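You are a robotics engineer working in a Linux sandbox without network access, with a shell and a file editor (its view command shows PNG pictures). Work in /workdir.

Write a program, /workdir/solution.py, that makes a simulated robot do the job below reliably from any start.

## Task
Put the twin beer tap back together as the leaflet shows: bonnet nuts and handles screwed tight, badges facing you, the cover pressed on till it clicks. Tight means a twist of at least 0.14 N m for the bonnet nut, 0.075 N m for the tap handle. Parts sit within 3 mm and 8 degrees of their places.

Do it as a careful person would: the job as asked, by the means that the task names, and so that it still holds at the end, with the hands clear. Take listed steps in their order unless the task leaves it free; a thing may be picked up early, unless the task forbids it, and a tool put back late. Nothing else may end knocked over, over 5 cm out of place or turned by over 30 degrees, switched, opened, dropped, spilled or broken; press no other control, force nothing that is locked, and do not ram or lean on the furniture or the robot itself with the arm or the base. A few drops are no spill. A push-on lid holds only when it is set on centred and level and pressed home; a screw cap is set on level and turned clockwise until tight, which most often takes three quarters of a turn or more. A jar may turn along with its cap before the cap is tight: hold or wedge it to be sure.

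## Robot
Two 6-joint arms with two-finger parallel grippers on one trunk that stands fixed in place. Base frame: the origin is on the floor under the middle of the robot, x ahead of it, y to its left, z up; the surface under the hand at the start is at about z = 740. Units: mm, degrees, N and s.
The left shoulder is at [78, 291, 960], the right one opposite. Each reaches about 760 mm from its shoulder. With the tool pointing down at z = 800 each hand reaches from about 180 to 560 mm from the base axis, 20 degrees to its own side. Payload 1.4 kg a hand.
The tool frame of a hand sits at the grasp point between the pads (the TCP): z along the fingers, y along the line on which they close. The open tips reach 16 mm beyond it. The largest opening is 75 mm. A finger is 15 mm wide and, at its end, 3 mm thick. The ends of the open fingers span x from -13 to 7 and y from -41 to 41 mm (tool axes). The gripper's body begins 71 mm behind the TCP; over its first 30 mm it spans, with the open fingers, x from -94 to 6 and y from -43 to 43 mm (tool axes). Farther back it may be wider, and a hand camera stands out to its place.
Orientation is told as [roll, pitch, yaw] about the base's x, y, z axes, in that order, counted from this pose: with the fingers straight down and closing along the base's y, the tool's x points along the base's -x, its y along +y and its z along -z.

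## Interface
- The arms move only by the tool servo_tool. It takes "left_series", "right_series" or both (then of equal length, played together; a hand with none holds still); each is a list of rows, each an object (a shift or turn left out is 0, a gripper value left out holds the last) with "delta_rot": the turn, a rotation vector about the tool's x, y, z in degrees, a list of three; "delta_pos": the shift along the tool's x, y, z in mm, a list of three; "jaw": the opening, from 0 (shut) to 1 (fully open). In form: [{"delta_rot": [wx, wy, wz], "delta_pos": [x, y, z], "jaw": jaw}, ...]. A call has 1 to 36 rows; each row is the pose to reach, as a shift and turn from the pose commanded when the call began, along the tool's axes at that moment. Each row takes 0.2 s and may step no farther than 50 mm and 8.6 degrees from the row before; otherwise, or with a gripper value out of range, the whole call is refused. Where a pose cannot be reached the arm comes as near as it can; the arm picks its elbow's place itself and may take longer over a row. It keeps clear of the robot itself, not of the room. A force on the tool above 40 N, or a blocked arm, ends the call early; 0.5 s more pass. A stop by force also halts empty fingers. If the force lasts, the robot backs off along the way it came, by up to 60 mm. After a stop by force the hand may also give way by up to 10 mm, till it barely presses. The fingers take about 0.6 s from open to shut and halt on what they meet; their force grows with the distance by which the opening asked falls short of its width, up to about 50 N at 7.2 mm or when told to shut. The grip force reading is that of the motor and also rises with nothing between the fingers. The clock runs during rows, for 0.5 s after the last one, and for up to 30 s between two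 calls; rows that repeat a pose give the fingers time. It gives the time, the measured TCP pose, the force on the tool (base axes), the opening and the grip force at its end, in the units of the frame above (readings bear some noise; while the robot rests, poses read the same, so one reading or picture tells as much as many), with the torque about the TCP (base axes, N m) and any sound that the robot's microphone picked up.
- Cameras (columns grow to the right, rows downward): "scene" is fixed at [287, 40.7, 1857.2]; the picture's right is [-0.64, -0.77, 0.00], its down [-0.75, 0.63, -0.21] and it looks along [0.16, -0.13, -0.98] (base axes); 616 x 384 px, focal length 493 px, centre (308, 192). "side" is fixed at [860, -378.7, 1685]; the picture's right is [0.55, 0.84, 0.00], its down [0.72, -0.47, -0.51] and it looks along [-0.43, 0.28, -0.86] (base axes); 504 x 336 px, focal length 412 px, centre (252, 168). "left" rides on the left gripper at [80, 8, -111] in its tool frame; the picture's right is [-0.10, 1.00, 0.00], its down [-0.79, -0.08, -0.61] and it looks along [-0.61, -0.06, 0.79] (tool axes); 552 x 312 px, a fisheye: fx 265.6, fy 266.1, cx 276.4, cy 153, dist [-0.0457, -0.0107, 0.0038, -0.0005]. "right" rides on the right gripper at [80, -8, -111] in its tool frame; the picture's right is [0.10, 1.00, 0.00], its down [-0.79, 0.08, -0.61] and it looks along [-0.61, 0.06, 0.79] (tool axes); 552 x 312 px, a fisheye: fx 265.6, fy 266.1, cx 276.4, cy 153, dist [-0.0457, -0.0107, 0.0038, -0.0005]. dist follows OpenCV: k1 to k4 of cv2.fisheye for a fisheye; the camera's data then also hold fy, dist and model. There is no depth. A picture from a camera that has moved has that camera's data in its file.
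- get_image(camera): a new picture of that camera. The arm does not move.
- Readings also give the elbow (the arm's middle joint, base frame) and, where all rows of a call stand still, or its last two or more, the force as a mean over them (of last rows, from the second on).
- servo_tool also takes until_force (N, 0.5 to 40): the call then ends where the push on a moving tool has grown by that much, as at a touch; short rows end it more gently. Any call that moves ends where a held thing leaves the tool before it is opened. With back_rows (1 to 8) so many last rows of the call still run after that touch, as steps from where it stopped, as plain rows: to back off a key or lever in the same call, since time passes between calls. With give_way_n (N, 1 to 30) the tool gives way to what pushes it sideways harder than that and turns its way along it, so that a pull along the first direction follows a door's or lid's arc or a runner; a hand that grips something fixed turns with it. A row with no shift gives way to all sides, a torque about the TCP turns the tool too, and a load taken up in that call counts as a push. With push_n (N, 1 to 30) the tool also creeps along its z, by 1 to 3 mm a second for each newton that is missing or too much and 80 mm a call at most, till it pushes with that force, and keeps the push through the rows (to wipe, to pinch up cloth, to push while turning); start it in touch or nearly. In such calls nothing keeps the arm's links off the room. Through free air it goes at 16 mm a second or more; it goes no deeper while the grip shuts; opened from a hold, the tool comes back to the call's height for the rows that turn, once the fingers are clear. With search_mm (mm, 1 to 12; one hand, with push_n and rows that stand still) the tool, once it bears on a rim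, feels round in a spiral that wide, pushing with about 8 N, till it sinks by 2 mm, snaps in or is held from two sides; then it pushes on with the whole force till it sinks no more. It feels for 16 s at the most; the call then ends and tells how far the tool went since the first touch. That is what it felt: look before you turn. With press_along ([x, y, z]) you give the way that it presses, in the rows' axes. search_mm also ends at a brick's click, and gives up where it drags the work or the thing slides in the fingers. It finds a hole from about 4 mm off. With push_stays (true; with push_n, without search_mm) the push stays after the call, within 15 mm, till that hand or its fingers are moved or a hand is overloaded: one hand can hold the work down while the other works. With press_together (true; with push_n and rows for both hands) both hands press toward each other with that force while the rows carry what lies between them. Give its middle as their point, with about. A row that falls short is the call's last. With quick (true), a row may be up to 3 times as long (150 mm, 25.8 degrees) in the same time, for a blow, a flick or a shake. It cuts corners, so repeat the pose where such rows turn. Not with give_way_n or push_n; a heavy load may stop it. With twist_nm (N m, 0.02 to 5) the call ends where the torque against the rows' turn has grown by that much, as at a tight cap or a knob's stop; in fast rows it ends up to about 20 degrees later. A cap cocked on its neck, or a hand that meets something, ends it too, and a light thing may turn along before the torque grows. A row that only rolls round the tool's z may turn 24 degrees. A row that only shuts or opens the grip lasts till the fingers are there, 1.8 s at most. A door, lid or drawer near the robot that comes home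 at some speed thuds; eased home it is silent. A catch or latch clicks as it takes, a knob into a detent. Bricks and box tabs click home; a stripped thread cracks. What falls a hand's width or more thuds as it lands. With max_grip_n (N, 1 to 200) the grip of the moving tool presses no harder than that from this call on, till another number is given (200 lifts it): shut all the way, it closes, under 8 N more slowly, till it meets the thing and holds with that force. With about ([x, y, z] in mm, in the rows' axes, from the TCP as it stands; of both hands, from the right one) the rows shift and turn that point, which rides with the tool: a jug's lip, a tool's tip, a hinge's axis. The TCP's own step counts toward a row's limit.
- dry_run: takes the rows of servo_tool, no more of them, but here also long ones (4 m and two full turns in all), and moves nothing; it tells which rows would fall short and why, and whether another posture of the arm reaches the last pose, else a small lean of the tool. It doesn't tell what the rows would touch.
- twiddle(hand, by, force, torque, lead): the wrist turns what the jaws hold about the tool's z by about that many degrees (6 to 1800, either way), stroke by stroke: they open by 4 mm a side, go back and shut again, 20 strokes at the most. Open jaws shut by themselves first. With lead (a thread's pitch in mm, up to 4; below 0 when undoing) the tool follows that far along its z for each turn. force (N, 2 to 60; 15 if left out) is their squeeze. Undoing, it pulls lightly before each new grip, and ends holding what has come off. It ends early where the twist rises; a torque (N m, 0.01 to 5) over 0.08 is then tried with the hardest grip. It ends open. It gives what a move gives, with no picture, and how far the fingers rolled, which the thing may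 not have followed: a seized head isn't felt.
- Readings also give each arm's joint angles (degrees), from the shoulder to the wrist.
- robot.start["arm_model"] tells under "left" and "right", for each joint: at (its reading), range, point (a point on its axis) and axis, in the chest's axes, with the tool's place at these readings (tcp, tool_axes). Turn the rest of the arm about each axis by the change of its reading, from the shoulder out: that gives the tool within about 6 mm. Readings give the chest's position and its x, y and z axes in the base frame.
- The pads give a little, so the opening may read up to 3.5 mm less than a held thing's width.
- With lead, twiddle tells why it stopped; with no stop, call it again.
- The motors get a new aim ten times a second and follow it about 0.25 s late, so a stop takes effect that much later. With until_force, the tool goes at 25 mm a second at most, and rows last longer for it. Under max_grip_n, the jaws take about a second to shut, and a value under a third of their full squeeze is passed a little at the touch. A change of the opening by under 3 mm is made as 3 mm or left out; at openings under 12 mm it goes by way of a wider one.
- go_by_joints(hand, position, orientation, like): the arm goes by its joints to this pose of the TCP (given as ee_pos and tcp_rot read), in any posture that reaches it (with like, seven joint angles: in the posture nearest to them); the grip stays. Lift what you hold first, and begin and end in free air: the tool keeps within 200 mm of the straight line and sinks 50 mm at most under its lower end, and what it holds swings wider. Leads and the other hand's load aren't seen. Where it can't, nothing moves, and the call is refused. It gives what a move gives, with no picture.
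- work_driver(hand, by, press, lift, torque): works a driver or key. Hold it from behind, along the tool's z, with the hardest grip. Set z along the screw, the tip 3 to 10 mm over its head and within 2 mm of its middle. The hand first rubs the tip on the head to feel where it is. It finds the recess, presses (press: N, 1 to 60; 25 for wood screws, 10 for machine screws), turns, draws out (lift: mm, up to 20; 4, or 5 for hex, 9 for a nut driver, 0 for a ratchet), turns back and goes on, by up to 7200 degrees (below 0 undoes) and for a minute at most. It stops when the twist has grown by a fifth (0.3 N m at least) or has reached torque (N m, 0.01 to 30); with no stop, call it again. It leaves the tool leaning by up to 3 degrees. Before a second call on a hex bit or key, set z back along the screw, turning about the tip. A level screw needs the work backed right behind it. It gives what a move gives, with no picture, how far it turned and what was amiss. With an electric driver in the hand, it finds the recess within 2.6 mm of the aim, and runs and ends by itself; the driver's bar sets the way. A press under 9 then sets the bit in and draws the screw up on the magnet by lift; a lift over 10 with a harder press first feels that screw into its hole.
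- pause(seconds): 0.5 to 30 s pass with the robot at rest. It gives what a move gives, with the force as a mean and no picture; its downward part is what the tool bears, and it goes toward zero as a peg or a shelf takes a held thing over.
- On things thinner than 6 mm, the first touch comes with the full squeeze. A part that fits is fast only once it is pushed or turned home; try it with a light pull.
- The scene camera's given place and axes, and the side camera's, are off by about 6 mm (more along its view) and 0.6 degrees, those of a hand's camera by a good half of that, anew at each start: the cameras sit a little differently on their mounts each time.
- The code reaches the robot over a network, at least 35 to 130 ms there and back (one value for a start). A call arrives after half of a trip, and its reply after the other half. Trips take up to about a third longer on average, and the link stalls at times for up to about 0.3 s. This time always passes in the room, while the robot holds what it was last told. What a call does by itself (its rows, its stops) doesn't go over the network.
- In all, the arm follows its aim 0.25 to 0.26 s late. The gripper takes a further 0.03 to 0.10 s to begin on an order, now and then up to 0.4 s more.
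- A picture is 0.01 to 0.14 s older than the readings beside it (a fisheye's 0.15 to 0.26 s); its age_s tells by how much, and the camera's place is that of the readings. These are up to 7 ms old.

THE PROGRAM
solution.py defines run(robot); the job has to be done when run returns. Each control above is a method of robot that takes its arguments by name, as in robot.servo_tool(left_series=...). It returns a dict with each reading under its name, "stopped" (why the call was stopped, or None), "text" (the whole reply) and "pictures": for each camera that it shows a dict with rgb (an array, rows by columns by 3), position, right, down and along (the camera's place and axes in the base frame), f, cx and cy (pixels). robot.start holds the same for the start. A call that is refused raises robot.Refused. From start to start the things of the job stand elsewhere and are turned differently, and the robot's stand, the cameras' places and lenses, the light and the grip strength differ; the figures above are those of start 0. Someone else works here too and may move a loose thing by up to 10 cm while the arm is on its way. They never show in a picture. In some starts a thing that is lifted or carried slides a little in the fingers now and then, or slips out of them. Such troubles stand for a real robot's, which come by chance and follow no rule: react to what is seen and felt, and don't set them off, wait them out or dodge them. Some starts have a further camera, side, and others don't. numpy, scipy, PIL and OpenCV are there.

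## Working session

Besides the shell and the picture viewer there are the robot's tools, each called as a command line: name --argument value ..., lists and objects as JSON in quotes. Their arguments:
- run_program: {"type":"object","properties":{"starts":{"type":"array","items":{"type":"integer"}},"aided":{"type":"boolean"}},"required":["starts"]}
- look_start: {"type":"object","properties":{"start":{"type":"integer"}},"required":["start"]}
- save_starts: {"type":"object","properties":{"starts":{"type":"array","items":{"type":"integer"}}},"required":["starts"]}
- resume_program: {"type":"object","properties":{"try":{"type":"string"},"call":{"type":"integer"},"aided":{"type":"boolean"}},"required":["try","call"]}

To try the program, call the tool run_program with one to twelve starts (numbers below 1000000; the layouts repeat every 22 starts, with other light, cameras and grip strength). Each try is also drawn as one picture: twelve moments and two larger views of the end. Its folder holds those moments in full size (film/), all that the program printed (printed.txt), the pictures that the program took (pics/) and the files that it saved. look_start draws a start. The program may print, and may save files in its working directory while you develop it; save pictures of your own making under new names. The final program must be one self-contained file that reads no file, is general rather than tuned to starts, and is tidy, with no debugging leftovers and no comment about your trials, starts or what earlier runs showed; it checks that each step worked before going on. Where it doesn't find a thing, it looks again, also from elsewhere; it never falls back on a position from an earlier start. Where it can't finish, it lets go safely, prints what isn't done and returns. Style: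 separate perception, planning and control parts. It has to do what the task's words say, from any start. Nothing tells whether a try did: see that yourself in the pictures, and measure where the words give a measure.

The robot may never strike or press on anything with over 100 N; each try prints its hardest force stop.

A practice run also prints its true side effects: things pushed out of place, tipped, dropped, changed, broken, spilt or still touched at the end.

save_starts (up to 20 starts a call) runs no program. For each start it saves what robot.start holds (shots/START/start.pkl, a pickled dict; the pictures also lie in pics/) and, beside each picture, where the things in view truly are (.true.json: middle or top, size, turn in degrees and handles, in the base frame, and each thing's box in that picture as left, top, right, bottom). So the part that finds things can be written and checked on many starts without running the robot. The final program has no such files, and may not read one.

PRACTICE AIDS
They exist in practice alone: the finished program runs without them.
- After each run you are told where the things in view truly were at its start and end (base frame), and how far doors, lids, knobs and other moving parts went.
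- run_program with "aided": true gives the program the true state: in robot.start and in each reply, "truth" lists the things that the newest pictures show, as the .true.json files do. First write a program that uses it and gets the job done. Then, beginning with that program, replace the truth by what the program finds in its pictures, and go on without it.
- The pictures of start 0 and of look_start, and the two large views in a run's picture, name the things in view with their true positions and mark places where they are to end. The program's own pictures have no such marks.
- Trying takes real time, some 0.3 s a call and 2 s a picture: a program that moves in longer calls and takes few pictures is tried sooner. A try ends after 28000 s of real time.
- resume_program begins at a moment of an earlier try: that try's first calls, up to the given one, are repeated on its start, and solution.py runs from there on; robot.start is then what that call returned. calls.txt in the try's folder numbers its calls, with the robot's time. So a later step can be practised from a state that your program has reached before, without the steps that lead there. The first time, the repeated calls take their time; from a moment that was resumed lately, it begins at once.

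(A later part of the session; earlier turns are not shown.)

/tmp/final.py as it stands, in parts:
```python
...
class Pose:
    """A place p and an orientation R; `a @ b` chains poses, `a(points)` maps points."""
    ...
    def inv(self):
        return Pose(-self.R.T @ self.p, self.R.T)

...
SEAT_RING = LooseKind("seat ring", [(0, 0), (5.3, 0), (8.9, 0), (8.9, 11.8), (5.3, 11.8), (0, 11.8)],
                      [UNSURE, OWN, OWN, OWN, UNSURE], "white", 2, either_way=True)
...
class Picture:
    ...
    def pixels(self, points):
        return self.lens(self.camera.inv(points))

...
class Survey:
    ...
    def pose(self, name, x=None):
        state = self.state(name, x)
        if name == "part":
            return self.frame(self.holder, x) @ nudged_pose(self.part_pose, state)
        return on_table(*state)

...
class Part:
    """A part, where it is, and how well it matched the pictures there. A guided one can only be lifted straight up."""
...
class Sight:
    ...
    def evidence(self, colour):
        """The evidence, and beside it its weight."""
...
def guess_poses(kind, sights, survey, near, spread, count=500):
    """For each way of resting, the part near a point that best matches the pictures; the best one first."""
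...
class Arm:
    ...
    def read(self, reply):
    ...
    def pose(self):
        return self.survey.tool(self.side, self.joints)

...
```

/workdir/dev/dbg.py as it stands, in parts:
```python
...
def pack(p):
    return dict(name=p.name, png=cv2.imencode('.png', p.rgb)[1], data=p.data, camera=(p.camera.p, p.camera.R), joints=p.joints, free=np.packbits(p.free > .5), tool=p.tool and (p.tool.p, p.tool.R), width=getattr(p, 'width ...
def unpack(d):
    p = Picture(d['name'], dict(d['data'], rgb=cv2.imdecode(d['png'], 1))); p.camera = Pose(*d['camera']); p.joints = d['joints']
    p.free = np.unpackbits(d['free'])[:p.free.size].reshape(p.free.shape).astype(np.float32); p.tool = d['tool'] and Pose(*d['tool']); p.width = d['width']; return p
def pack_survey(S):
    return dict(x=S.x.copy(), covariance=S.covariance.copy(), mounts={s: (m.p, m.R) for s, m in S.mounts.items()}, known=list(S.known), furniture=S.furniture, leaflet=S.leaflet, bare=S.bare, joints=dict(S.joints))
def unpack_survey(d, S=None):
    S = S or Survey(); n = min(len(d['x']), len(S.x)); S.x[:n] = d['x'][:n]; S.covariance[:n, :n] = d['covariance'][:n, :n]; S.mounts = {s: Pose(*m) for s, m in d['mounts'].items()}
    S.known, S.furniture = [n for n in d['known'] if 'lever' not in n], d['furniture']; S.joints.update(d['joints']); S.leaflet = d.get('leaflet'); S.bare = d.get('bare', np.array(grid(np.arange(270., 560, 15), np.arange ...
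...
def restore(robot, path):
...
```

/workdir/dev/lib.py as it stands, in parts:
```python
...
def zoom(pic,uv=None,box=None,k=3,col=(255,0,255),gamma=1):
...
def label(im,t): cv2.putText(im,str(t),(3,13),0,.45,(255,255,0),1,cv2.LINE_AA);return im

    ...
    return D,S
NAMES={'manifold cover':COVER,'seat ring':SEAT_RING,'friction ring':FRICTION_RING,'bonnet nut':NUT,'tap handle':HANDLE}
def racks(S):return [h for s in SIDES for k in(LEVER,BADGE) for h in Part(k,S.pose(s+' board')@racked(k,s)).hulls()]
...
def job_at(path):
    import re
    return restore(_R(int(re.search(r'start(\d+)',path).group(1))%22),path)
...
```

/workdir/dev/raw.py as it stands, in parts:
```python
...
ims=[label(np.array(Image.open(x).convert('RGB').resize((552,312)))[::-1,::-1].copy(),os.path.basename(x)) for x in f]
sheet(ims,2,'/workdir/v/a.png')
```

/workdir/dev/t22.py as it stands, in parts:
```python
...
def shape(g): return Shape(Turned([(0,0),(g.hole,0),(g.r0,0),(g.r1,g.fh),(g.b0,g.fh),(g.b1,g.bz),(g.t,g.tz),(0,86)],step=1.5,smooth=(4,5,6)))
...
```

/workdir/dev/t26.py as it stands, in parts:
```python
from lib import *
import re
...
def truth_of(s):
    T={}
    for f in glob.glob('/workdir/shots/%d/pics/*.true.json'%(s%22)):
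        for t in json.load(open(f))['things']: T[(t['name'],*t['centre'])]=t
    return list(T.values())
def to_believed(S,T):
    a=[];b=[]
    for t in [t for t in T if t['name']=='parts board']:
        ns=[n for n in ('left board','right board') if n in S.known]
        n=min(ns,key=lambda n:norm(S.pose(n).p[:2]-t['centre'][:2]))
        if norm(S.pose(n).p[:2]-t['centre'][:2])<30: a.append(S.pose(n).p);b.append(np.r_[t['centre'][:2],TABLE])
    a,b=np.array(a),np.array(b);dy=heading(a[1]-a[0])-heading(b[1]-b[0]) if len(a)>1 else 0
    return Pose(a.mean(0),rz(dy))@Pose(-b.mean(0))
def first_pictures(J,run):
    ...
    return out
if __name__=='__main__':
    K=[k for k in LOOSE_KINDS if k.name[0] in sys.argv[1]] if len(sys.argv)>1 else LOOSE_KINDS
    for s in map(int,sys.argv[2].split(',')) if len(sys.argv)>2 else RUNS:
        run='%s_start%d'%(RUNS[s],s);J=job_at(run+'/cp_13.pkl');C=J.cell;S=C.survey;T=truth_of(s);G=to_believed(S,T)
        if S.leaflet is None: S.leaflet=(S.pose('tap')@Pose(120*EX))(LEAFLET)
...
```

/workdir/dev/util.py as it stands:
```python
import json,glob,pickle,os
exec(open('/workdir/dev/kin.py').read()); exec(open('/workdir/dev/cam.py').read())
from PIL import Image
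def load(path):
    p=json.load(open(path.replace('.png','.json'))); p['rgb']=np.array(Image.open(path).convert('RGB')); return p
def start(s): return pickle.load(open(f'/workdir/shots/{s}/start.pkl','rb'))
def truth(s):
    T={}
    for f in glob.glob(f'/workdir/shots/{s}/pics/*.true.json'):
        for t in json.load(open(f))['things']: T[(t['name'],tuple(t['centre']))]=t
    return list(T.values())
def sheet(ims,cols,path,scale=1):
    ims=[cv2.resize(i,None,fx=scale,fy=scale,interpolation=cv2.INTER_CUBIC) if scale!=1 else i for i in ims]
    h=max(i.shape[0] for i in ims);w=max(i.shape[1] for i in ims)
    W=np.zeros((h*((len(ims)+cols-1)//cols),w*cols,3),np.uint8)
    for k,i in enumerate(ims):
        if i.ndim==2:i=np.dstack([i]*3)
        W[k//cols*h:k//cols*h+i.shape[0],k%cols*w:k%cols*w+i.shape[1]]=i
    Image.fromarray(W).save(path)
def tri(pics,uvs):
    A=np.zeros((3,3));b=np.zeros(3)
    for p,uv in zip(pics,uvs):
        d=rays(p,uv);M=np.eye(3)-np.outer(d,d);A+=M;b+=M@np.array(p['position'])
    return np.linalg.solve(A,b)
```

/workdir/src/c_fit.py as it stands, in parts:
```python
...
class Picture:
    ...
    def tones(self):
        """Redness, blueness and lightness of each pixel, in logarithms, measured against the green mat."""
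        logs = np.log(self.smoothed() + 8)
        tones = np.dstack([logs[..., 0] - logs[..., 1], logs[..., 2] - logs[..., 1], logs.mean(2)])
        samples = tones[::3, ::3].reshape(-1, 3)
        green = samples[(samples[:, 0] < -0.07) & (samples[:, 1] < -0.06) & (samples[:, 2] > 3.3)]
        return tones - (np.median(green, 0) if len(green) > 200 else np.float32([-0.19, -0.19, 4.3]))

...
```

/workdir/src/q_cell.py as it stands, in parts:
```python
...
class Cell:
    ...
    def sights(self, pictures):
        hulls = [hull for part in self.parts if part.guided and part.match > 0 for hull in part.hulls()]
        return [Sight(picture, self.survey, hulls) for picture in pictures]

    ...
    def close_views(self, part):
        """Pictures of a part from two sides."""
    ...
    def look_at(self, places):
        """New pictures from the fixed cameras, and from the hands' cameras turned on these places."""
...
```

```bash
cd /workdir; grep -n "stock" runs/068_start39/log.txt | head -1 | cut -c1-1500; sed -n 213,240p runs/068_start39/log.txt | cut -c1-200; cat > /tmp/a.py <<'E'
from lib import *
import t26
E
cat > /tmp/a.py <<'E'
from lib import *
exec(open('/workdir/dev/t26.py').read().split("if __name__")[0].replace('from lib import *',''))
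run='068_start39';J=job_at(run+'/cp_13.pkl');C=J.cell;S=C.survey;T=truth_of(39);G=to_believed(S,T)
for t in T: print(t['name'],t['centre'],t.get('tilt'),S.pose('tap').inv(G(t['centre'])).round())
P=first_pictures(J,run)
c=G([t for t in T if t['name']=='seat ring' and t['centre'][1]>50][0]['centre'])
ims=[]
for p in P:
    uv=p.pixels(c)
    if 0<uv[0]<p.rgb.shape[1] and 0<uv[1]<p.rgb.shape[0]:
        ims.append(label(zoom(p,uv[None],(uv[0]-35,uv[1]-35,uv[0]+35,uv[1]+35),3),'%s %d'%(p.name,p.no)))
while len(ims)%6: ims.append(np.zeros_like(ims[0]))
cv2.imwrite('/workdir/v/a.png',np.vstack([np.hstack(ims[i:i+6]) for i in range(0,len(ims),6)])[...,::-1])
E
rm -f v/a.png; dev/py /tmp/a.py
```

```text
74:stock [('ball', 489, 295, 788, 1.0), ('badg', 516, 224, 783, 1.0), ('ball', 535, -317, 788, 1.0), ('badg', 532, -242, 783, 1.0), ('hand', 627, 202, 750, 0.9), ('seat', 465, -20, 745, 0.97), ('fric', 435, -69, 744, 0.91), ('fric', 546, -161, 744, 0.9), ('bonn', 504, -428, 767, 0.85), ('bonn', 369, 173, 756, 0.82), ('cove', 367, -43, 747, 0.75), ('hand', 604, 35, 767, 0.67), ('bonn', 457, -312, 766, 0.69), ('bonn', 370, -53, 756, 0.57), ('cove', 375, 172, 756, 0.58), ('seat', 160, -281, 748, 0.66), ('bonn', 166, 51, 764, 0.62), ('cove', 548, 84, 752, 0.63), ('seat', 493, -259, 758, 0.61)]
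STEP seat ring right
  send l 21 to [271.1, -110.7, 878.2] err [1.3, 0.5, -0.2] [0.6, 0.1, 0.4] F [0.3, 1.0, 0.2] T [0.04, 0.01, 0.0] w 31.1 0.1  
  send l 11 to [311.5, -144.7, 879.2] err [0.5, 0.4, 0.9] [0.2, -0.3, 0.2] F [-5.6, 4.0, 0.2] T [0.04, -0.01, 0.07] w 31.1 0.0  
improve left doubt 2.5 ['tap', 'left board', 'right board'] [[0.0, 0.0], [0.0, 0.0], [23.0, 42.0]]
improve left doubt 2.3 ['tap', 'left board', 'right board'] [[0.0, 0.0], [0.0, 0.0], [18.0, 21.0]]
measure seat ring [(90, -87, 0.21, 0.31), (72, -68, 0.4, 0.22), (0, 83, 0.31, 0.24)]
inspect seat ring [165.81, -285.45, 750.02] 71.8 0.28
  send l 21 to [243.9, 289.6, 1009.8] err [1.5, -0.6, 0.4] [-0.2, -0.3, -0.4] F [2.1, 0.1, 1.4] T [-0.04, -0.06, -0.03] w 31.1 0.0  
  send r 9 to [456.4, -253.2, 847.1] err [-0.8, 0.3, 1.3] [0.3, -0.1, 0.4] F [-1.9, -0.7, 1.3] T [0.03, 0.01, 0.06] w 0.0 41.8  
  send r 8 to [464.1, -281.1, 846.7] err [0.4, -0.3, 0.9] [-0.3, -0.1, -0.2] F [-1.5, 0.7, 1.5] T [-0.02, -0.02, -0.04] w 0.0 41.7  
improve right doubt 2.2 ['tap', 'left board', 'right board'] [[301.0, 459.0], [0.0, 0.0], [90.0, 144.0]]
improve right doubt 1.3 ['tap', 'left board', 'right board'] [[185.0, 308.0], [29.0, 44.0], [78.0, 123.0]]
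measure seat ring [(54, -24, 0.66, 0.69), (91, -107, 0.54, 0.47), (0, 140, 0.45, 0.41)]
inspect seat ring [493.98, -259.82, 759.43] 53.96 0.65
measure bonnet nut [(90, -111, 0.6, 0.28), (83, -116, 0.57, 0.31), (1, -11, 0.46, 0.23), (89, 69, 0.55, 0.28), (90, 68, 0.63, 0.3), (180, -112, 0.51, 0.19)]
measure handle [(87, -117, 0.71, 0.79), (87, -117, 0.73, 0.79)]
  send r 9 to [242.0, -285.2, 1009.8] err [2.2, 1.0, 0.4] [0.2, 0.0, 0.2] F [2.6, -0.4, 1.1] T [-0.02, -0.04, 0.04] w 0.0 40.8  
  send l 12 to [599.0, 260.4, 817.9] err [-1.8, 0.3, 1.0] [0.3, 0.8, 0.4] F [-5.9, 0.6, 0.1] T [0.05, 0.08, 0.03] w 31.1 0.0  
  send l 8 to [595.9, 222.7, 817.5] err [0.4, -0.3, 0.6] [-0.0, -0.2, -0.5] F [-2.8, 1.3, 0.3] T [-0.01, -0.01, -0.02] w 31.1 0.1  
improve left doubt 1.9 ['tap', 'left board', 'right board'] [[254.0, 448.0], [22.0, 43.0], [3.0, 6.0]]
improve left doubt 2.0 ['tap', 'left board', 'right board'] [[65.0, 95.0], [13.0, 20.0], [0.0, 0.0]]
measure seat ring [(39, -20, 0.81, 0.76), (89, 95, 0.62, 0.45), (0, 143, 0.25, 0.43)]
inspect seat ring [641.1, 233.65, 752.34] 38.84 0.75
measure handle [(88, -116, 0.79, 0.77), (88, -116, 0.79, 0.77)]
measure bonnet nut [(88, 77, 0.5, 0.24), (58, 122, 0.57, 0.24), (1, 8, 0.64, 0.24), (93, -104, 0.51, 0.24), (122, -54, 0.37, 0.24), (179, 165, 0.69, 0.24)]
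measure cover [(46, -25, 0.64, 0.56), (1, -6, 0.41, 0.33)]
Route seat fit 2.55 ('left', 32, 70) [57.0, 245.0, 12.0] 39
improve left doubt 4.1 ['part'] [[56.0, 66.0]]
seat ring [464.0, -22.0, 746.0] 0 [-118.  -12.    6.]
ball lever [488.0, 296.0, 788.0] 0 [-93. 306.  48.]
friction ring [434.0, -68.0, 744.0] 0 [-148.  -58.    4.]
beer badge [515.0, 226.0, 783.0] 0 [-67. 236.  43.]
seat ring [548.0, 99.0, 752.0] 0 [-34. 109.  12.]
ball lever [535.0, -318.0, 788.0] 0 [ -47. -308.   48.]
friction ring [543.0, -161.0, 744.0] 0 [ -39. -151.    4.]
water badge [532.0, -243.0, 783.0] 0 [ -50. -233.   43.]
bonnet nut [367.0, 176.0, 757.0] 90 [-215.  186.   17.]
tap handle [624.0, 202.0, 751.0] 87 [ 42. 212.  11.]
bonnet nut [504.0, -428.0, 767.0] 0 [ -78. -418.   27.]
tap handle [475.0, -292.0, 761.0] 87 [-107. -282.   21.]
manifold cover [367.0, -46.0, 747.0] 0 [-215.  -36.    7.]
parts board [450.0, 281.0, 759.0] 0 [-131.  291.   19.]
parts board [495.0, -319.0, 759.0] 0 [ -87. -309.   19.]Traceback (most recent call last):
  File "/tmp/a.py", line 13, in <module>
    cv2.imwrite('/workdir/v/a.png',np.vstack([np.hstack(ims[i:i+6]) for i in range(0,len(ims),6)])[...,::-1])
                                              ~~~~~~~~~^^^^^^^^^^^^
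    return _nx.concatenate(arrs, 1, dtype=dtype, casting=casting)
           ~~~~~~~~~~~~~~~^^^^^^^^^^^^^^^^^^^^^^^^^^^^^^^^^^^^^^^
ValueError: all the input array dimensions except for the concatenation axis must match exactly, but along dimension 0, the array at index 0 has size 210 and the array at index 5 has size 207
```

View /workdir/v/a.png

```text
The path /workdir/v/a.png does not exist. Please provide a valid path.
```

```bash
cd /workdir; sed -i 's/(uv\[0\]-35,uv\[1\]-35,uv\[0\]+35,uv\[1\]+35)/(int(uv[0])-35,int(uv[1])-35,int(uv[0])+35,int(uv[1])+35)/; /^for t in T: print/d' /tmp/a.py; rm -f v/a.png; dev/py /tmp/a.py
```

```text
(no output)
```

View /workdir/v/a.png

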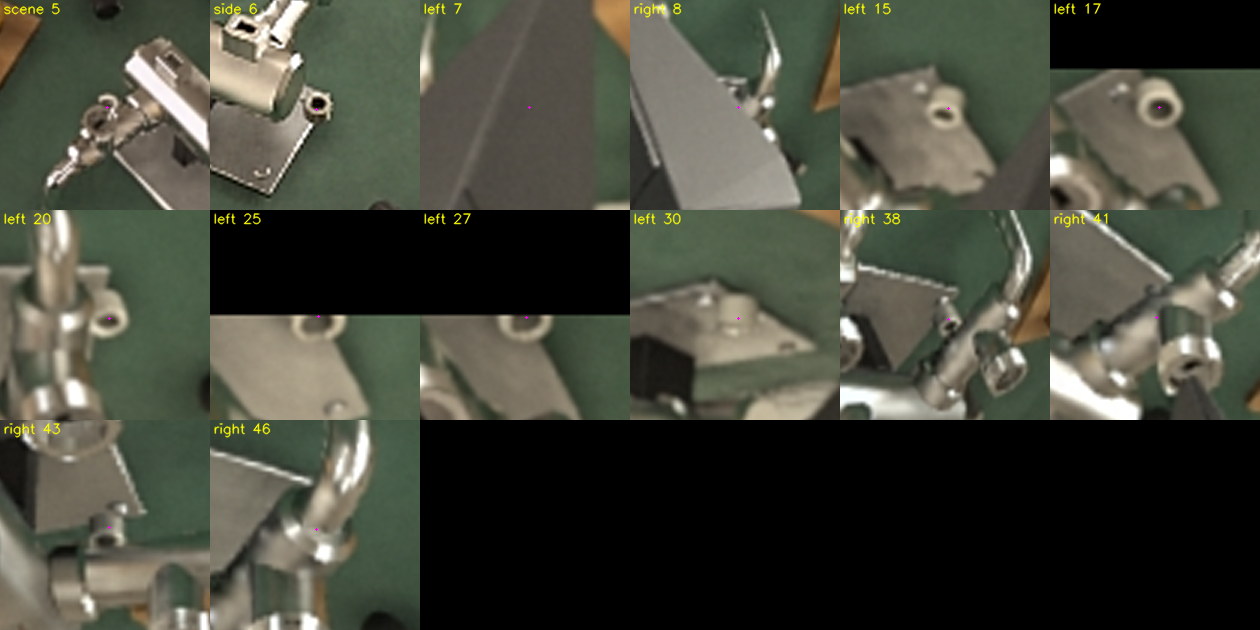

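```bash
cd /workdir; sed -n '/^class Picture/,$p' src/c_fit.py | head -130; cat src/b_models.py | sed -n 1,157p
```

```text
class Picture:
    """A picture with its lens and the best known pose of its camera."""

    def __init__(self, name, data):
        self.rgb = np.asarray(data["rgb"])[..., :3]
        self.data = {k: v for k, v in data.items() if k != "rgb"}  # DBG
        self.focal = np.array([data["f"], data.get("fy", data["f"])], float)
        self.middle = np.array([data["cx"], data["cy"]], float)
        self.dist = list(data["dist"]) if data.get("model") == "fisheye" else None
        left, _, right = np.linalg.svd(np.array([data["right"], data["down"], data["along"]], float).T)
        self.camera = Pose(data["position"], left @ right)
        self.given, self.name = self.camera, name
        self.joints = self.tool = self.width = self.fits = None
        self.free = np.zeros(self.rgb.shape[:2], np.float32)
        self.free[2:-2, 2:-2] = 1
        if self.dist:
            v, u = np.mgrid[:self.rgb.shape[0], :self.rgb.shape[1]]
            self.free[np.hypot(u - self.middle[0], v - self.middle[1]) > self.focal[0]] = 0
        self.inside = self.free.copy()
        red, green, blue = cv2.split(self.smoothed())
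        light = (red + green + blue) / 3
        level = cv2.GaussianBlur(light, (0, 0), 4)[..., None] + 20
        layers = np.dstack([0.7 * light, 1.6 * (red - green), 1.2 * (blue - green)])
        self.slope_u = cv2.Sobel(layers, cv2.CV_32F, 1, 0) / (8 * level)
        self.slope_v = cv2.Sobel(layers, cv2.CV_32F, 0, 1) / (8 * level)

    def smoothed(self):
        return cv2.GaussianBlur(self.rgb.astype(np.float32), (0, 0), 0.7)

    @cached_property
    def tones(self):
        """Redness, blueness and lightness of each pixel, in logarithms, measured against the green mat."""
        logs = np.log(self.smoothed() + 8)
        tones = np.dstack([logs[..., 0] - logs[..., 1], logs[..., 2] - logs[..., 1], logs.mean(2)])
        samples = tones[::3, ::3].reshape(-1, 3)
        green = samples[(samples[:, 0] < -0.07) & (samples[:, 1] < -0.06) & (samples[:, 2] > 3.3)]
        return tones - (np.median(green, 0) if len(green) > 200 else np.float32([-0.19, -0.19, 4.3]))

    def colour(self, name):
        """How much each pixel looks like this material, from 0 to 1."""
        likeness = 1.0
        for tone, (low, high), soft in zip(cv2.split(self.tones), COLOURS[name], (0.08, 0.08, 0.2)):
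            likeness = likeness * np.clip(np.minimum(tone - low, high - tone) / soft + 0.5, 0, 1)
        return likeness

    def _bend(self, t):
        k, t2 = self.dist, t * t
        return 1 + t2 * (k[0] + t2 * (k[1] + t2 * (k[2] + t2 * k[3])))

    def lens(self, points):
        """Pixels of points given in the camera's frame."""
        if self.dist:
            off = np.hypot(points[..., 0], points[..., 1]) + 1e-9
            t = np.minimum(np.arctan2(off, points[..., 2]), 1.6)
            scale = t * self._bend(t) / off
        else:
            scale = 1 / np.maximum(points[..., 2], 1.0)
        return self.middle + self.focal * points[..., :2] * scale[..., None]

    def pixels(self, points):
        return self.lens(self.camera.inv(points))

    def rays(self, uv):
        flat = (np.asarray(uv, float) - self.middle) / self.focal
        depth = np.ones(flat.shape[:-1])
        if self.dist:
            t = off = np.minimum(np.linalg.norm(flat, axis=-1), 1.3) + 1e-9
            for _ in range(8):
                t = off / self._bend(t)
            depth = off / np.tan(t)
        return unit(np.concatenate([flat, depth[..., None]], -1)) @ self.camera.R.T

    def at_height(self, uv, z):
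        rays = self.rays(uv)
        return self.camera.p + rays * ((z - self.camera.p[2]) / np.minimum(rays[..., 2], -0.02))[..., None]

    def scale_at(self, point):
        """Pixels per millimetre at a point."""
        return self.focal[0] / norm(point - self.camera.p)

    def clarity(self, points):
        """How well colours show at these points on the table: from near by, and not at a grazing angle."""
        offsets = self.camera.p - points
        return np.minimum(self.focal[0] / np.linalg.norm(offsets, axis=-1), 1.5) * np.minimum(1.5 * unit(offsets)[..., 2] ** 2, 1)

    def cover(self, points, margin, mask=None):
        """Marks the outline round these points as hidden."""
        mask, seen = self.free if mask is None else mask, self.camera.inv(points)
        seen = seen[seen[:, 2] > 0]
        if len(seen):
            hull = cv2.convexHull(np.clip(self.lens(seen), -2000, 3000).round().astype(np.int32))
            cv2.fillConvexPoly(mask, hull, 0)
            cv2.polylines(mask, [hull], True, 0, 2 * margin + 1)

    def cover_solids(self, solids):
        """Marks the pixels at which these solids stand before what lies on the table."""
        v, u = np.mgrid[4:self.free.shape[0]:8, 4:self.free.shape[1]:8]
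        hidden = solids.hide(self.at_height(np.dstack([u, v]), TABLE + 40).reshape(-1, 3), self.camera.p)
        self.free[cv2.resize(np.float32(hidden.reshape(u.shape)), self.free.shape[::-1]) > 0] = 0

    def cover_balls(self, balls):
        for ball, uv in zip(balls, self.pixels(balls[:, :3])):
            if (ball[:3] - self.camera.p) @ self.camera.axis > ball[3] and np.abs(uv).max() < 3000:
                cv2.circle(self.free, tuple(uv.round().astype(int)), round((ball[3] + 18) * self.scale_at(ball[:3])), 0, -1)

    @lru_cache(maxsize=4)
    def directed_edges(self):
        strengths = []
        for nu, nv, _ in circle(16)[:8].astype(np.float32):
            across, along = self.slope_u * nu + self.slope_v * nv, self.slope_v * nu - self.slope_u * nv
            strength = np.sqrt(np.einsum("ijk,ijk->ij", across, across)) - np.sqrt(np.einsum("ijk,ijk->ij", along, along))
            strengths.append(np.clip(strength, 0, 0.06))
        return strengths

    @lru_cache(maxsize=16)
    def edge_maps(self, blur):
        """For each of eight directions, how much more edge there is near each pixel than farther round it."""
        return np.array([(cv2.GaussianBlur(strength, (0, 0), blur) - cv2.blur(strength, (25, 25))) * self.free
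                         for strength in self.directed_edges()])

    def edge_strength(self, uv, normals):
        """How clearly the picture has an edge at these pixels that runs across these normals."""
        du, dv = look_up(self.slope_u, uv), look_up(self.slope_v, uv)
        nu, nv = normals[..., :1].astype(np.float32), normals[..., 1:].astype(np.float32)
        across, along = du * nu + dv * nv, dv * nu - du * nv
        return np.maximum(np.sqrt((across * across).sum(-1)) - 0.7 * np.sqrt((along * along).sum(-1)), 0)


class Outline:
    """Edge points of one thing in one picture, linearised about the thing's pose in the camera's frame."""


# ----------------------------------------------------------------------------
# Models: the tap, the boards, the parts and the hands (mm)
# ----------------------------------------------------------------------------

TABLE, PLATE_TOP, BOARD_TOP = 740.0, 6.0, 10.0
NECK_X, TAP_Y, NECK_TOP, BOSS_TOP, SOCKET_TOP = -75.0, 70.0, 98.0, 102.8, 102.2


def on_table(x, y, yaw):
    return Pose((x, y, TABLE), rz(yaw))


def tap_shape():
    """The bare tap. Its frame lies on the table under the brass boss; the spouts point along -x."""
    pieces = [Box((-56, -110, 0), (40, 110, PLATE_TOP - 0.4), 6, top_only=True),
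              Turned([(0, -105), (19.9, -105), (23.8, -101), (23.8, 101), (19.9, 105), (0, 105)],
                     Pose((0, 0, 61.8), rx(90)), 5, smooth=(1, 4)),
              Turned([(21.7, 77), (21.7, 95.7), (17.2, 95.7)]),
              Turned([(17.2, 95.7), (17.2, BOSS_TOP), (0, BOSS_TOP)], step=2)]
    for s in (1, -1):
        y = s * TAP_Y
        barrel, neck = Pose((0, y, 61.8), ry(90)), Pose((NECK_X, y, 0))
        pieces += [Box((-20, s * 28.5, PLATE_TOP - 0.4), (20, s * 43.7, 47)),
                   Box((-8.9, y - 11.6, 62), (8.9, y + 11.6, SOCKET_TOP), 2.5),
                   Box((-3.4, y - 6.6, SOCKET_TOP - 1), (3.4, y + 6.6, SOCKET_TOP), 2, solid=False, top_only=True),
                   Turned([(0, -39.2), (15, -39.2), (17.6, -36.6), (17.6, -10), (0, -10)], barrel, 4, smooth=(1,)),
                   Turned([(0, -101), (10.2, -101), (13.4, -97.8), (13.4, -10), (0, -10)], barrel, 3),
                   rod(6.5, -133, -100, barrel, step=None), rod(6, 14.6, 50, Pose((-127.2, y, 0)), step=4),
                   Turned([(12.3, 62), (12.3, 88.5), (0, 88.5)], neck, smooth=(1,)),
                   Turned([(12.3, 88.5), (12.8, 88.5), (12.8, NECK_TOP), (9.4, NECK_TOP), (9.4, 95)], neck, 2)]
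    return Shape(*pieces)


def board_shape(s):
    """A parts board; s is 1 for the one on the left. The blocks stand on the far side, +x."""
    return Shape(Box((-75, -115, 0), (75, 115, BOARD_TOP), 7), Box((27, -14, BOARD_TOP), (53, 14, 38)),
                 Box((33.5, -75 * s - 15, BOARD_TOP), (46.5, -75 * s + 15, 26)),
                 rod(3, BOARD_TOP, 20, Pose((40, 75 * s, 0)), step=None))


TAP = tap_shape()
BOARDS = {"left": board_shape(1), "right": board_shape(-1)}
LEAFLET_FACE = Fixed(Shape(Box((0, -212, -2), (305, 212, 0), 5, top_only=True)), Pose(R=ry(-60)))
LEAFLET = np.array([(x, y, z) for x, z in ((-4, 0), (150, 270), (190, 270), (190, 0)) for y in (-218, 218)])

OWN, OTHER, UNSURE, MIRROR = 1, -1, 0, 2


class Kind:
    """A kind of part. Its frame lies at its foot, with z along its axis."""

    either_way = False

    def __init__(self, name, shape, radius, height):
        self.name, self.shape, self.radius, self.height = name, shape, radius, height
        self.points = np.concatenate(shape.hulls) - UP * height / 2


class LooseKind(Kind):
    """A turned part that may lie anywhere. `looks` tells how each stretch of its profile shows `colour`."""

    def __init__(self, name, profile, looks, colour, count, smooth=(), either_way=False):
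        body = Turned(profile, step=1.5, smooth=smooth)
        super().__init__(name, Shape(body), *body.profile.max(0))
        self.body, self.colour, self.count, self.either_way = body, colour, count, either_way
        self.spread = max(7.0, self.height / 5)
        step, patches = math.sqrt(self.radius * (self.radius + self.height) / 22), []
        for start, run, (outward, upward), look in zip(body.profile, body.runs, body.normals, looks):
            rows = max(1, round(norm(run) / step))
            for r, z in start + run * ((np.arange(rows) + 0.5) / rows)[:, None]:
                ring = circle(max(6, round(2 * np.pi * r / step)))
                area = 2 * np.pi * r * norm(run) / rows / len(ring)
                patches += [np.r_[way * r + UP * (z - self.height / 2), way * outward + UP * upward, area, look] for way in ring]
        patches = np.array(patches, np.float32)
        self.points, self.normals, self.areas, self.looks = patches[:, :3], patches[:, 3:6], patches[:, 6], patches[:, 7]

    def radius_at(self, z):
        outer = self.body.profile[self.body.profile[:, 0] > 0.6 * self.radius]
        return float(np.interp(z, outer[:, 1], outer[:, 0]))


COVER = LooseKind("cover", [(0, 0), (21.8, 0), (21.8, 10.8), (18.8, 14), (0, 14)], [OWN] * 4, "grey", 1)
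SEAT_RING = LooseKind("seat ring", [(0, 0), (5.3, 0), (8.9, 0), (8.9, 11.8), (5.3, 11.8), (0, 11.8)],
                      [UNSURE, OWN, OWN, OWN, UNSURE], "white", 2, either_way=True)
FRICTION_RING = LooseKind("friction ring", [(0, 0), (4.3, 0), (10.3, 0), (10.3, 8.5), (4.3, 8.5), (0, 8.5)],
                          [UNSURE, OWN, OWN, OWN, UNSURE], "red", 2, either_way=True)
NUT = LooseKind("bonnet nut", [(0, 0), (13.7, 0), (17, 0), (17, 32.8), (15, 35), (5, 35), (0, 35)],
                [OWN, MIRROR, MIRROR, MIRROR, MIRROR, UNSURE], "grey", 2)
HANDLE = LooseKind("handle", [(0, 0), (4.3, 0), (8.15, 0), (8.15, 16.5), (7.6, 16.5), (11.25, 81), (7, 85), (0, 86)],
                   [UNSURE, UNSURE, OTHER, UNSURE, OWN, OWN, OWN], "black", 2, smooth=(4, 5, 6))
LOOSE_KINDS = (COVER, SEAT_RING, FRICTION_RING, NUT, HANDLE)
LEVER = Kind("ball lever", Shape(Box((-5, -2.2, 0), (5, 2.2, 25), 1.5),
                                 Turned([(0, 24), (6, 24), (7, 28), (9, 28), (9, 32), (3.5, 32), (3.5, 60), (3.9, 60), (3.9, 71), (3, 72),
                                         (0, 72)], step=1.5, smooth=(1, 2, 6, 7, 8))), 9, 72)
BADGE = Kind("badge", Shape(Box((-2.5, -6, 0), (2.5, 6, 18), 1.0),
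                            rod(25, -4, 4, Pose((0, 0, 42), ry(90)), step=2.0)), 25, 67)


def racked(kind, side):
    """Where a lever or a badge stands on its board."""
    return Pose((40, 0, 12)) if kind is LEVER else Pose((40, -75 * sign_of(side), BOARD_TOP))


SEAT_HEIGHTS = {COVER: 96.0, SEAT_RING: 93.2, LEVER: 79.2, FRICTION_RING: 113.8, NUT: 92.0, HANDLE: 139.0, BADGE: 86.5}
STEM_TOP = SEAT_HEIGHTS[LEVER] + LEVER.height
ENTRY_HEIGHTS = {COVER: BOSS_TOP, SEAT_RING: NECK_TOP, LEVER: SEAT_HEIGHTS[SEAT_RING] + SEAT_RING.height,
                 FRICTION_RING: STEM_TOP, NUT: STEM_TOP, HANDLE: STEM_TOP, BADGE: SOCKET_TOP}
TOO_HIGH = {COVER: 4.0, SEAT_RING: 3.0, LEVER: 3.0, FRICTION_RING: 5.0, NUT: 8.0, HANDLE: 9.0, BADGE: 3.0}
RACK_DEPTHS = {LEVER: 26.0, BADGE: 16.0}
ENTRY_TILTS = {COVER: -5.0, SEAT_RING: 8.0, LEVER: 8.0}
THREAD_LENGTH, THREAD_PITCH, LEVER_PLAY = 4.2, 1.4, 14.0


def seat_of(kind, side):
    """Where a part belongs, in the tap's frame."""
    y = 0.0 if kind is COVER else TAP_Y * sign_of(side)
    return Pose((0.0 if kind in (COVER, BADGE) else NECK_X, y, SEAT_HEIGHTS[kind]))


@lru_cache
def stand(margin):
    """The solids of the robot's own trunk and shoulders, grown by a margin."""
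    shoulders = [rod(72 + margin, -100, 55 + margin, Pose(shoulder(side)), step=None).solids[0] for side in SIDES]
    return Box((-400, -440 - margin, 0), (160 + margin, 440 + margin, 865 + margin), None).solids + shoulders


FINGER_TIP, PADS = 16.3, np.array([0.0, 0.0, 9.0])
FINGER_BACK = np.array([[5.9, 3.3, 16.3], [6.0, 3.9, 10.4], [6.2, 5.3, 2.4], [6.3, 6.5, -5.6], [6.5, 8.1, -13.6],
                        [6.7, 12.1, -23.6], [6.9, 16.0, -33.6], [7.1, 19.9, -43.6]])
FINGER_SLOPE = np.array([[-6.2, -0.4, 10.4], [-15.5, 0.0, 2.4], [-24.8, 0.5, -8.6], [-37.4, 1.3, -23.6],
                         [-50.2, 2.0, -38.6]])
FINGER_LEVELS = np.array([[16.3, -4.0, 6.0, 3.3], [2.4, -15.5, 6.2, 5.3], [-13.6, -29.0, 6.5, 8.1],
                          [-42.0, -56.0, 7.0, 19.6], [-54.0, -92.0, 7.0, 26.0], [-71.0, -94.0, 7.0, 26.0]])


def finger_outline(width):
    """Edge points and tangents of both fingers that show in the hand's own camera."""
    lines = []
    for chain in (FINGER_BACK, FINGER_SLOPE, np.array([[5.9, 0.0, FINGER_TIP], [5.9, 3.0, FINGER_TIP]])):
        for s in (1, -1):
            corners = (chain + [0, width / 2, 0]) * [1, s, 1]
            lines += [line_points(a, b, min(2.0, norm(b - a) / 3)) for a, b in zip(corners, corners[1:])]
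    return [np.concatenate(part) for part in zip(*lines)]


def finger_hulls(width):
    """The corners of the convex pieces of both fingers, in the tool frame."""
    return [np.array([(x, s * (width / 2 + y), z) for z, slope, back, thick in levels
                      for x, y in ((slope, 0), (back, 0), (back, thick), (slope, 0.6 * thick))])
            for s in (1, -1) for levels in zip(FINGER_LEVELS, FINGER_LEVELS[1:])]


def hand_solids(width):
    """The fingers and the palm in the tool frame."""
    return Box((-94, -50, -101), (8, 50, -69)).solids + [hull_planes(hull) for hull in finger_hulls(width)]
```

```bash
cd /workdir; grep -n "COLOURS" -A6 src/c_fit.py | head -14; cat >> /tmp/a.py <<'E'
Ss=C.sights(P);ims=[]
for s in Ss:
    p=s.picture;uv=p.pixels(c)
    if 0<uv[0]<p.rgb.shape[1] and 0<uv[1]<p.rgb.shape[0]:
        e=s.evidence('white');q=__import__('copy').copy(p);q.rgb=np.dstack([e[...,0]*127+128]*2+[e[...,1]*255]).clip(0,255).astype(np.uint8)
        ims.append(label(zoom(q,uv[None],(int(uv[0])-35,int(uv[1])-35,int(uv[0])+35,int(uv[1])+35),3),'%s %d'%(p.name,p.no)))
        print(p.no,p.tones[int(uv[1]),int(uv[0])], [p.tones[int(v),int(u)].round(2) for u,v in p.pixels(np.array([c+[0,7,6],c+[0,-7,6],c+[25,-12,-6]])) if 0<v<p.rgb.shape[0]-1])
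while len(ims)%6: ims.append(np.zeros_like(ims[0]))
cv2.imwrite('/workdir/v/a.png',np.vstack([np.hstack(ims[i:i+6]) for i in range(0,len(ims),6)])[...,::-1])
g=guess_poses(SEAT_RING,Ss,S,c,7,300);print([(x.middle,x.tilt,x.match) for x in g],c)
E
rm -f v/a.png; dev/py /tmp/a.py
```

```text
8:COLOURS = {"mat": ((-0.2, 0.11), (-0.15, 0.15), ANY), "wood": ((0.36, 0.66), (-0.42, -0.08), ANY),
9-           "brass": ((0.3, 0.7), (-1.0, -0.3), ANY), "grey": ((0.12, 0.4), (-0.12, 0.3), ANY),
10-           "paper": ((0.12, 0.4), (-0.15, 0.25), (0.25, 9.0)), "red": ((0.58, 9.0), (-0.18, 0.45), ANY),
11-           "black": ((0.09, 0.4), (-0.1, 0.35), (-9.0, 0.0)), "white": ((0.1, 0.38), (-0.1, 0.3), (-0.2, 9.0)),
12-           "yellow": ((0.3, 0.75), (-9.0, -0.55), ANY), "blue": ((-9.0, 0.15), (0.3, 9.0), ANY)}
13-
14-
--
64:        for tone, (low, high), soft in zip(cv2.split(self.tones), COLOURS[name], (0.08, 0.08, 0.2)):
65-            likeness = likeness * np.clip(np.minimum(tone - low, high - tone) / soft + 0.5, 0, 1)
66-        return likeness
67-
68-    def _bend(self, t):
69-        k, t2 = self.dist, t * t
5 [0.27 0.05 0.  ] [array([0.18, 0.1 , 0.52], dtype=float32), array([0.22, 0.16, 0.73], dtype=float32), array([0.27, 0.1 , 0.38], dtype=float32)]
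6 [ 0.34 -0.08 -0.95] [array([0.21, 0.05, 0.3 ], dtype=float32), array([0.19, 0.1 , 0.6 ], dtype=float32), array([0.19, 0.11, 0.46], dtype=float32)]
7 [ 0.23  0.14 -0.04] [array([ 0.23,  0.14, -0.03], dtype=float32), array([ 0.22,  0.15, -0.06], dtype=float32), array([ 0.22,  0.15, -0.03], dtype=float32)]
8 [0.23 0.15 0.43] [array([0.25, 0.13, 0.55], dtype=float32), array([0.23, 0.14, 0.42], dtype=float32), array([0.23, 0.14, 0.41], dtype=float32)]
15 [0.23 0.08 0.81] [array([0.23, 0.09, 0.74], dtype=float32), array([0.24, 0.1 , 0.66], dtype=float32), array([0.25, 0.09, 0.58], dtype=float32)]
17 [ 0.25  0.03 -0.42] [array([0.21, 0.1 , 0.55], dtype=float32), array([0.23, 0.09, 0.42], dtype=float32), array([0.24, 0.1 , 0.29], dtype=float32)]
20 [0.23 0.07 0.27] [array([0.1 , 0.02, 0.19], dtype=float32), array([0.2 , 0.12, 0.85], dtype=float32), array([0.23, 0.09, 0.36], dtype=float32)]
25 [ 0.22  0.09 -0.25] [array([0.21, 0.08, 0.51], dtype=float32), array([0.23, 0.08, 0.41], dtype=float32), array([0.23, 0.09, 0.36], dtype=float32)]
27 [ 0.23  0.07 -0.31] [array([0.22, 0.07, 0.42], dtype=float32), array([0.23, 0.07, 0.31], dtype=float32), array([0.24, 0.09, 0.22], dtype=float32)]
30 [0.2  0.09 0.69] [array([0.22, 0.08, 0.53], dtype=float32), array([0.21, 0.09, 0.55], dtype=float32), array([0.22, 0.07, 0.54], dtype=float32)]
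38 [0.24 0.1  0.21] [array([ 0.24,  0.07, -0.03], dtype=float32), array([0.24, 0.11, 0.12], dtype=float32), array([0.27, 0.07, 0.02], dtype=float32)]
41 [0.23 0.11 0.31] [array([ 0.13,  0.06, -0.33], dtype=float32), array([0.24, 0.11, 0.62], dtype=float32), array([ 0.2 ,  0.08, -0.26], dtype=float32)]
43 [0.19 0.08 0.22] [array([ 0.21,  0.06, -0.15], dtype=float32), array([0.2 , 0.1 , 0.24], dtype=float32), array([0.24, 0.06, 0.26], dtype=float32)]
46 [0.25 0.08 0.53] [array([0.2 , 0.13, 0.7 ], dtype=float32), array([0.23, 0.12, 0.67], dtype=float32), array([0.21, 0.13, 0.14], dtype=float32)]
[(array([546.82, 101.15, 750.67]), 59.14677077227333, np.float64(0.41004305621541476)), (array([549.2 ,  98.13, 751.5 ]), 0.00011459665254114654, np.float64(0.3730795342935387)), (array([545.17, 101.46, 754.5 ]), 90.0, np.float64(0.33862337404628284))] [549.82  98.43 752.  ]
```

View /workdir/v/a.png

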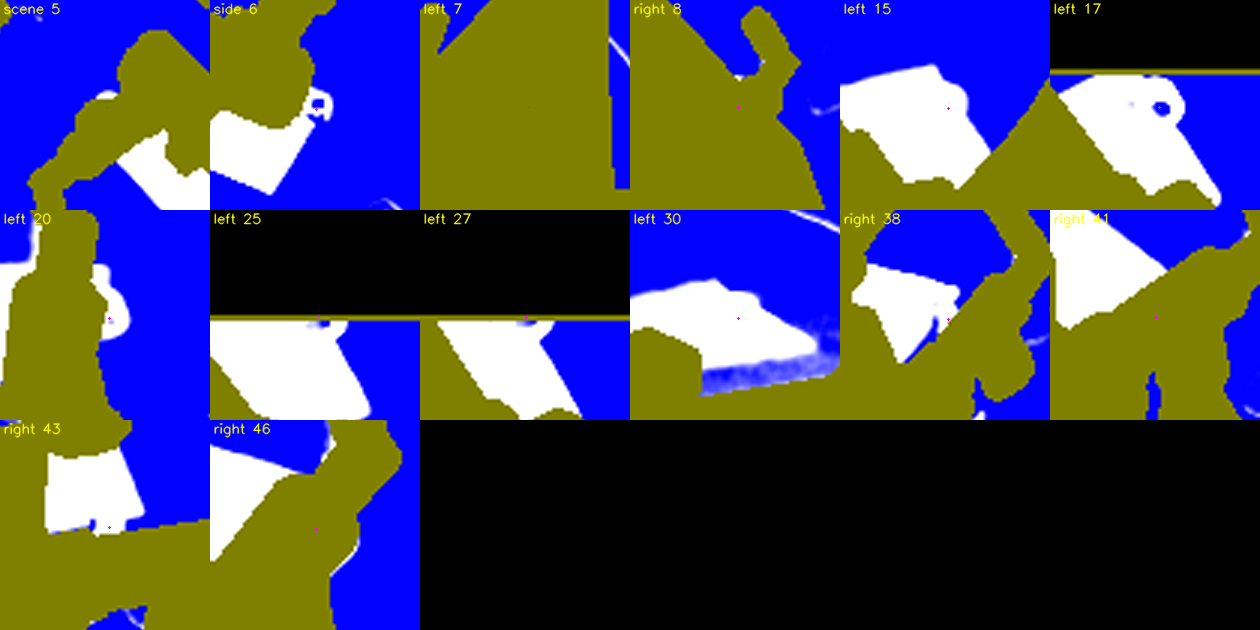

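```bash
cd /workdir; cat > /tmp/b.py <<'E'
from lib import *
exec(open('/workdir/dev/t26.py').read().split("if __name__")[0].replace('from lib import *',''))
import re
R={}
for f in sorted(glob.glob('/workdir/runs/0[56]*_start*/cp_13.pkl')):
    run=f.split('/')[-2];R[int(run.split('start')[1])%22]=run
for s,run in sorted(R.items()):
    try: J=job_at(run+'/cp_13.pkl')
    except Exception as e: print(s,run,e);continue
    S=J.cell.survey;T=truth_of(s);G=to_believed(S,T)
    L=[(t['name'][:6],*S.pose('tap').inv(G(t['centre'])).round().astype(int).tolist(),t.get('tilt')) for t in T if t['name'] in NAMES]
    print(s,run,len(L),[l for l in L if -80<l[1]<70 and abs(l[2])<135])
E
dev/py /tmp/b.py; cat > dev/x20.py <<'E'
def run(robot):
    J = restore(robot, '068_start39/cp_11.pkl'); C = J.cell; S = C.survey
    g = Part(SEAT_RING, Pose(S.pose('tap')((-34, 109, 6))))
    out = []
    P = C.close_views(g); out += P
    P = C.look_at([S.pose('tap')((60, 70, 0)), S.pose('tap')((-30, 100, 0))]); out += P
    pickle.dump(dict(survey=pack_survey(S), pics=[pack(p) for p in out]), open('d.pkl', 'wb'))
E
cat dev/build.sh; dev/build.sh dev/x20.py
```

```text
0 068_start44 9 [('fricti', -70, -15, 4, 0), ('seat r', -42, -132, 9, 90)]
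1 066_start23 9 [('fricti', 38, 57, 10, 0)]
2 066_start24 9 []
3 066_start25 9 [('fricti', 54, -67, 4, 0)]
4 065_start26 9 [('tap ha', -59, 119, 11, 88)]
5 068_start27 9 [('seat r', -7, -132, 6, 0), ('tap ha', 38, -124, 16, 97)]
6 065_start28 9 []
7 066_start29 9 []
8 065_start30 9 []
9 066_start31 9 []
10 066_start32 9 [('seat r', -72, 21, 9, 90)]
11 065_start33 9 [('fricti', -51, -3, 10, 0), ('bonnet', 46, 122, 21, 12)]
12 066_start34 9 []
13 065_start35 9 []
14 068_start36 9 []
15 068_start37 9 []
16 068_start38 9 []
17 068_start39 9 [('seat r', -34, 109, 12, 0)]
18 065_start40 9 [('fricti', 38, -57, 10, 0), ('tap ha', -53, -122, 10, 87)]
19 068_start41 9 []
20 068_start42 9 []
21 065_start43 9 []
#!/bin/bash
# usage: build.sh experiment.py  -> solution.py
cd /workdir; cat src/[a-y]_*.py dev/dbg.py ${1:-src/z_run.py} > solution.py; python -m py_compile solution.py && wc -l solution.py
2942 solution.py
```

resume_program --try "068_start39" --call 113 --aided true

```text
start 39: the program ran to its end; ended at 181 s after 13 calls; force stops 0; side effects: none; picture: runs/069_start39/film.png
truly, at the start (base frame, mm): seat ring middle [464.0, -22.0, 746.0], turned -114.0 degrees; ball lever middle [488.0, 296.0, 788.0], turned -69.0 degrees; friction ring middle [434.0, -67.0, 744.0], turned -23.0 degrees; beer badge middle [515.0, 226.0, 783.0], turned -69.0 degrees; seat ring middle [548.0, 99.0, 752.0], turned 27.0 degrees; ball lever middle [535.0, -318.0, 788.0], turned -88.0 degrees; friction ring middle [544.0, -161.0, 744.0], turned 154.0 degrees; water badge middle [532.0, -243.0, 783.0], turned -88.0 degrees; bonnet nut middle [367.0, 177.0, 757.0], turned 100.0 degrees; tap handle middle [624.0, 203.0, 751.0], turned -23.0 degrees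; bonnet nut middle [504.0, -428.0, 767.0], turned -10.0 degrees; tap handle middle [475.0, -292.0, 761.0], turned 63.0 degrees; manifold cover middle [367.0, -46.0, 747.0], turned -139.0 degrees; parts board middle [450.0, 282.0, 759.0], turned -69.0 degrees; parts board middle [495.0, -319.0, 759.0], turned -88.0 degrees
truly, at the end (base frame, mm): seat ring middle [507.0, 60.0, 839.0], turned -103.0 degrees; ball lever middle [488.0, 296.0, 788.0], turned -69.0 degrees; friction ring middle [434.0, -67.0, 744.0], turned -23.0 degrees; beer badge middle [515.0, 226.0, 783.0], turned -69.0 degrees; seat ring middle [548.0, 99.0, 752.0], turned 27.0 degrees; ball lever middle [535.0, -318.0, 788.0], turned -88.0 degrees; friction ring middle [544.0, -161.0, 744.0], turned 154.0 degrees; water badge middle [532.0, -243.0, 783.0], turned -88.0 degrees; bonnet nut middle [367.0, 177.0, 757.0], turned 100.0 degrees; tap handle middle [624.0, 203.0, 751.0], turned -23.0 degrees; bonnet nut middle [504.0, -428.0, 767.0], turned -10.0 degrees; tap handle middle [475.0, -292.0, 761.0], turned 63.0 degrees; manifold cover middle [582.0, -10.0, 843.0], turned -149.0 degrees; parts board middle [450.0, 282.0, 759.0], turned -69.0 degrees; parts board middle [495.0, -319.0, 759.0], turned -88.0 degrees
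```

```bash
cd /workdir; cat > /tmp/c.py <<'E'
from lib import *
J=job_at('068_start39/cp_11.pkl');C=J.cell;S=C.survey
D=pickle.load(open('/workdir/runs/069_start39/d.pkl','rb'));unpack_survey(D['survey'],S);P=[unpack(d) for d in D['pics']]
c=S.pose('tap')((-33,108,12));ims=[];im2=[]
for k,p in enumerate(P):
    uv=p.pixels(c);print(k,p.name,uv,p.rgb.shape)
    if 0<uv[0]<p.rgb.shape[1] and 0<uv[1]<p.rgb.shape[0]:
        ims.append(label(zoom(p,uv[None],(int(uv[0])-60,int(uv[1])-60,int(uv[0])+60,int(uv[1])+60),2.5),'%s %d'%(p.name,k)))
while len(ims)%4: ims.append(np.zeros_like(ims[0]))
cv2.imwrite('/workdir/v/a.png',np.vstack([np.hstack(ims[i:i+4]) for i in range(0,len(ims),4)])[...,::-1])
E
rm -f v/a.png; dev/py /tmp/c.py
```

```text
0 left [278.11  91.46] (312, 552, 3)
1 left [276.35  90.55] (312, 552, 3)
2 left [218.29  43.42] (312, 552, 3)
3 left [235.75  54.91] (312, 552, 3)
4 scene [301.83 148.47] (384, 616, 3)
5 side [286.51 249.85] (336, 504, 3)
```

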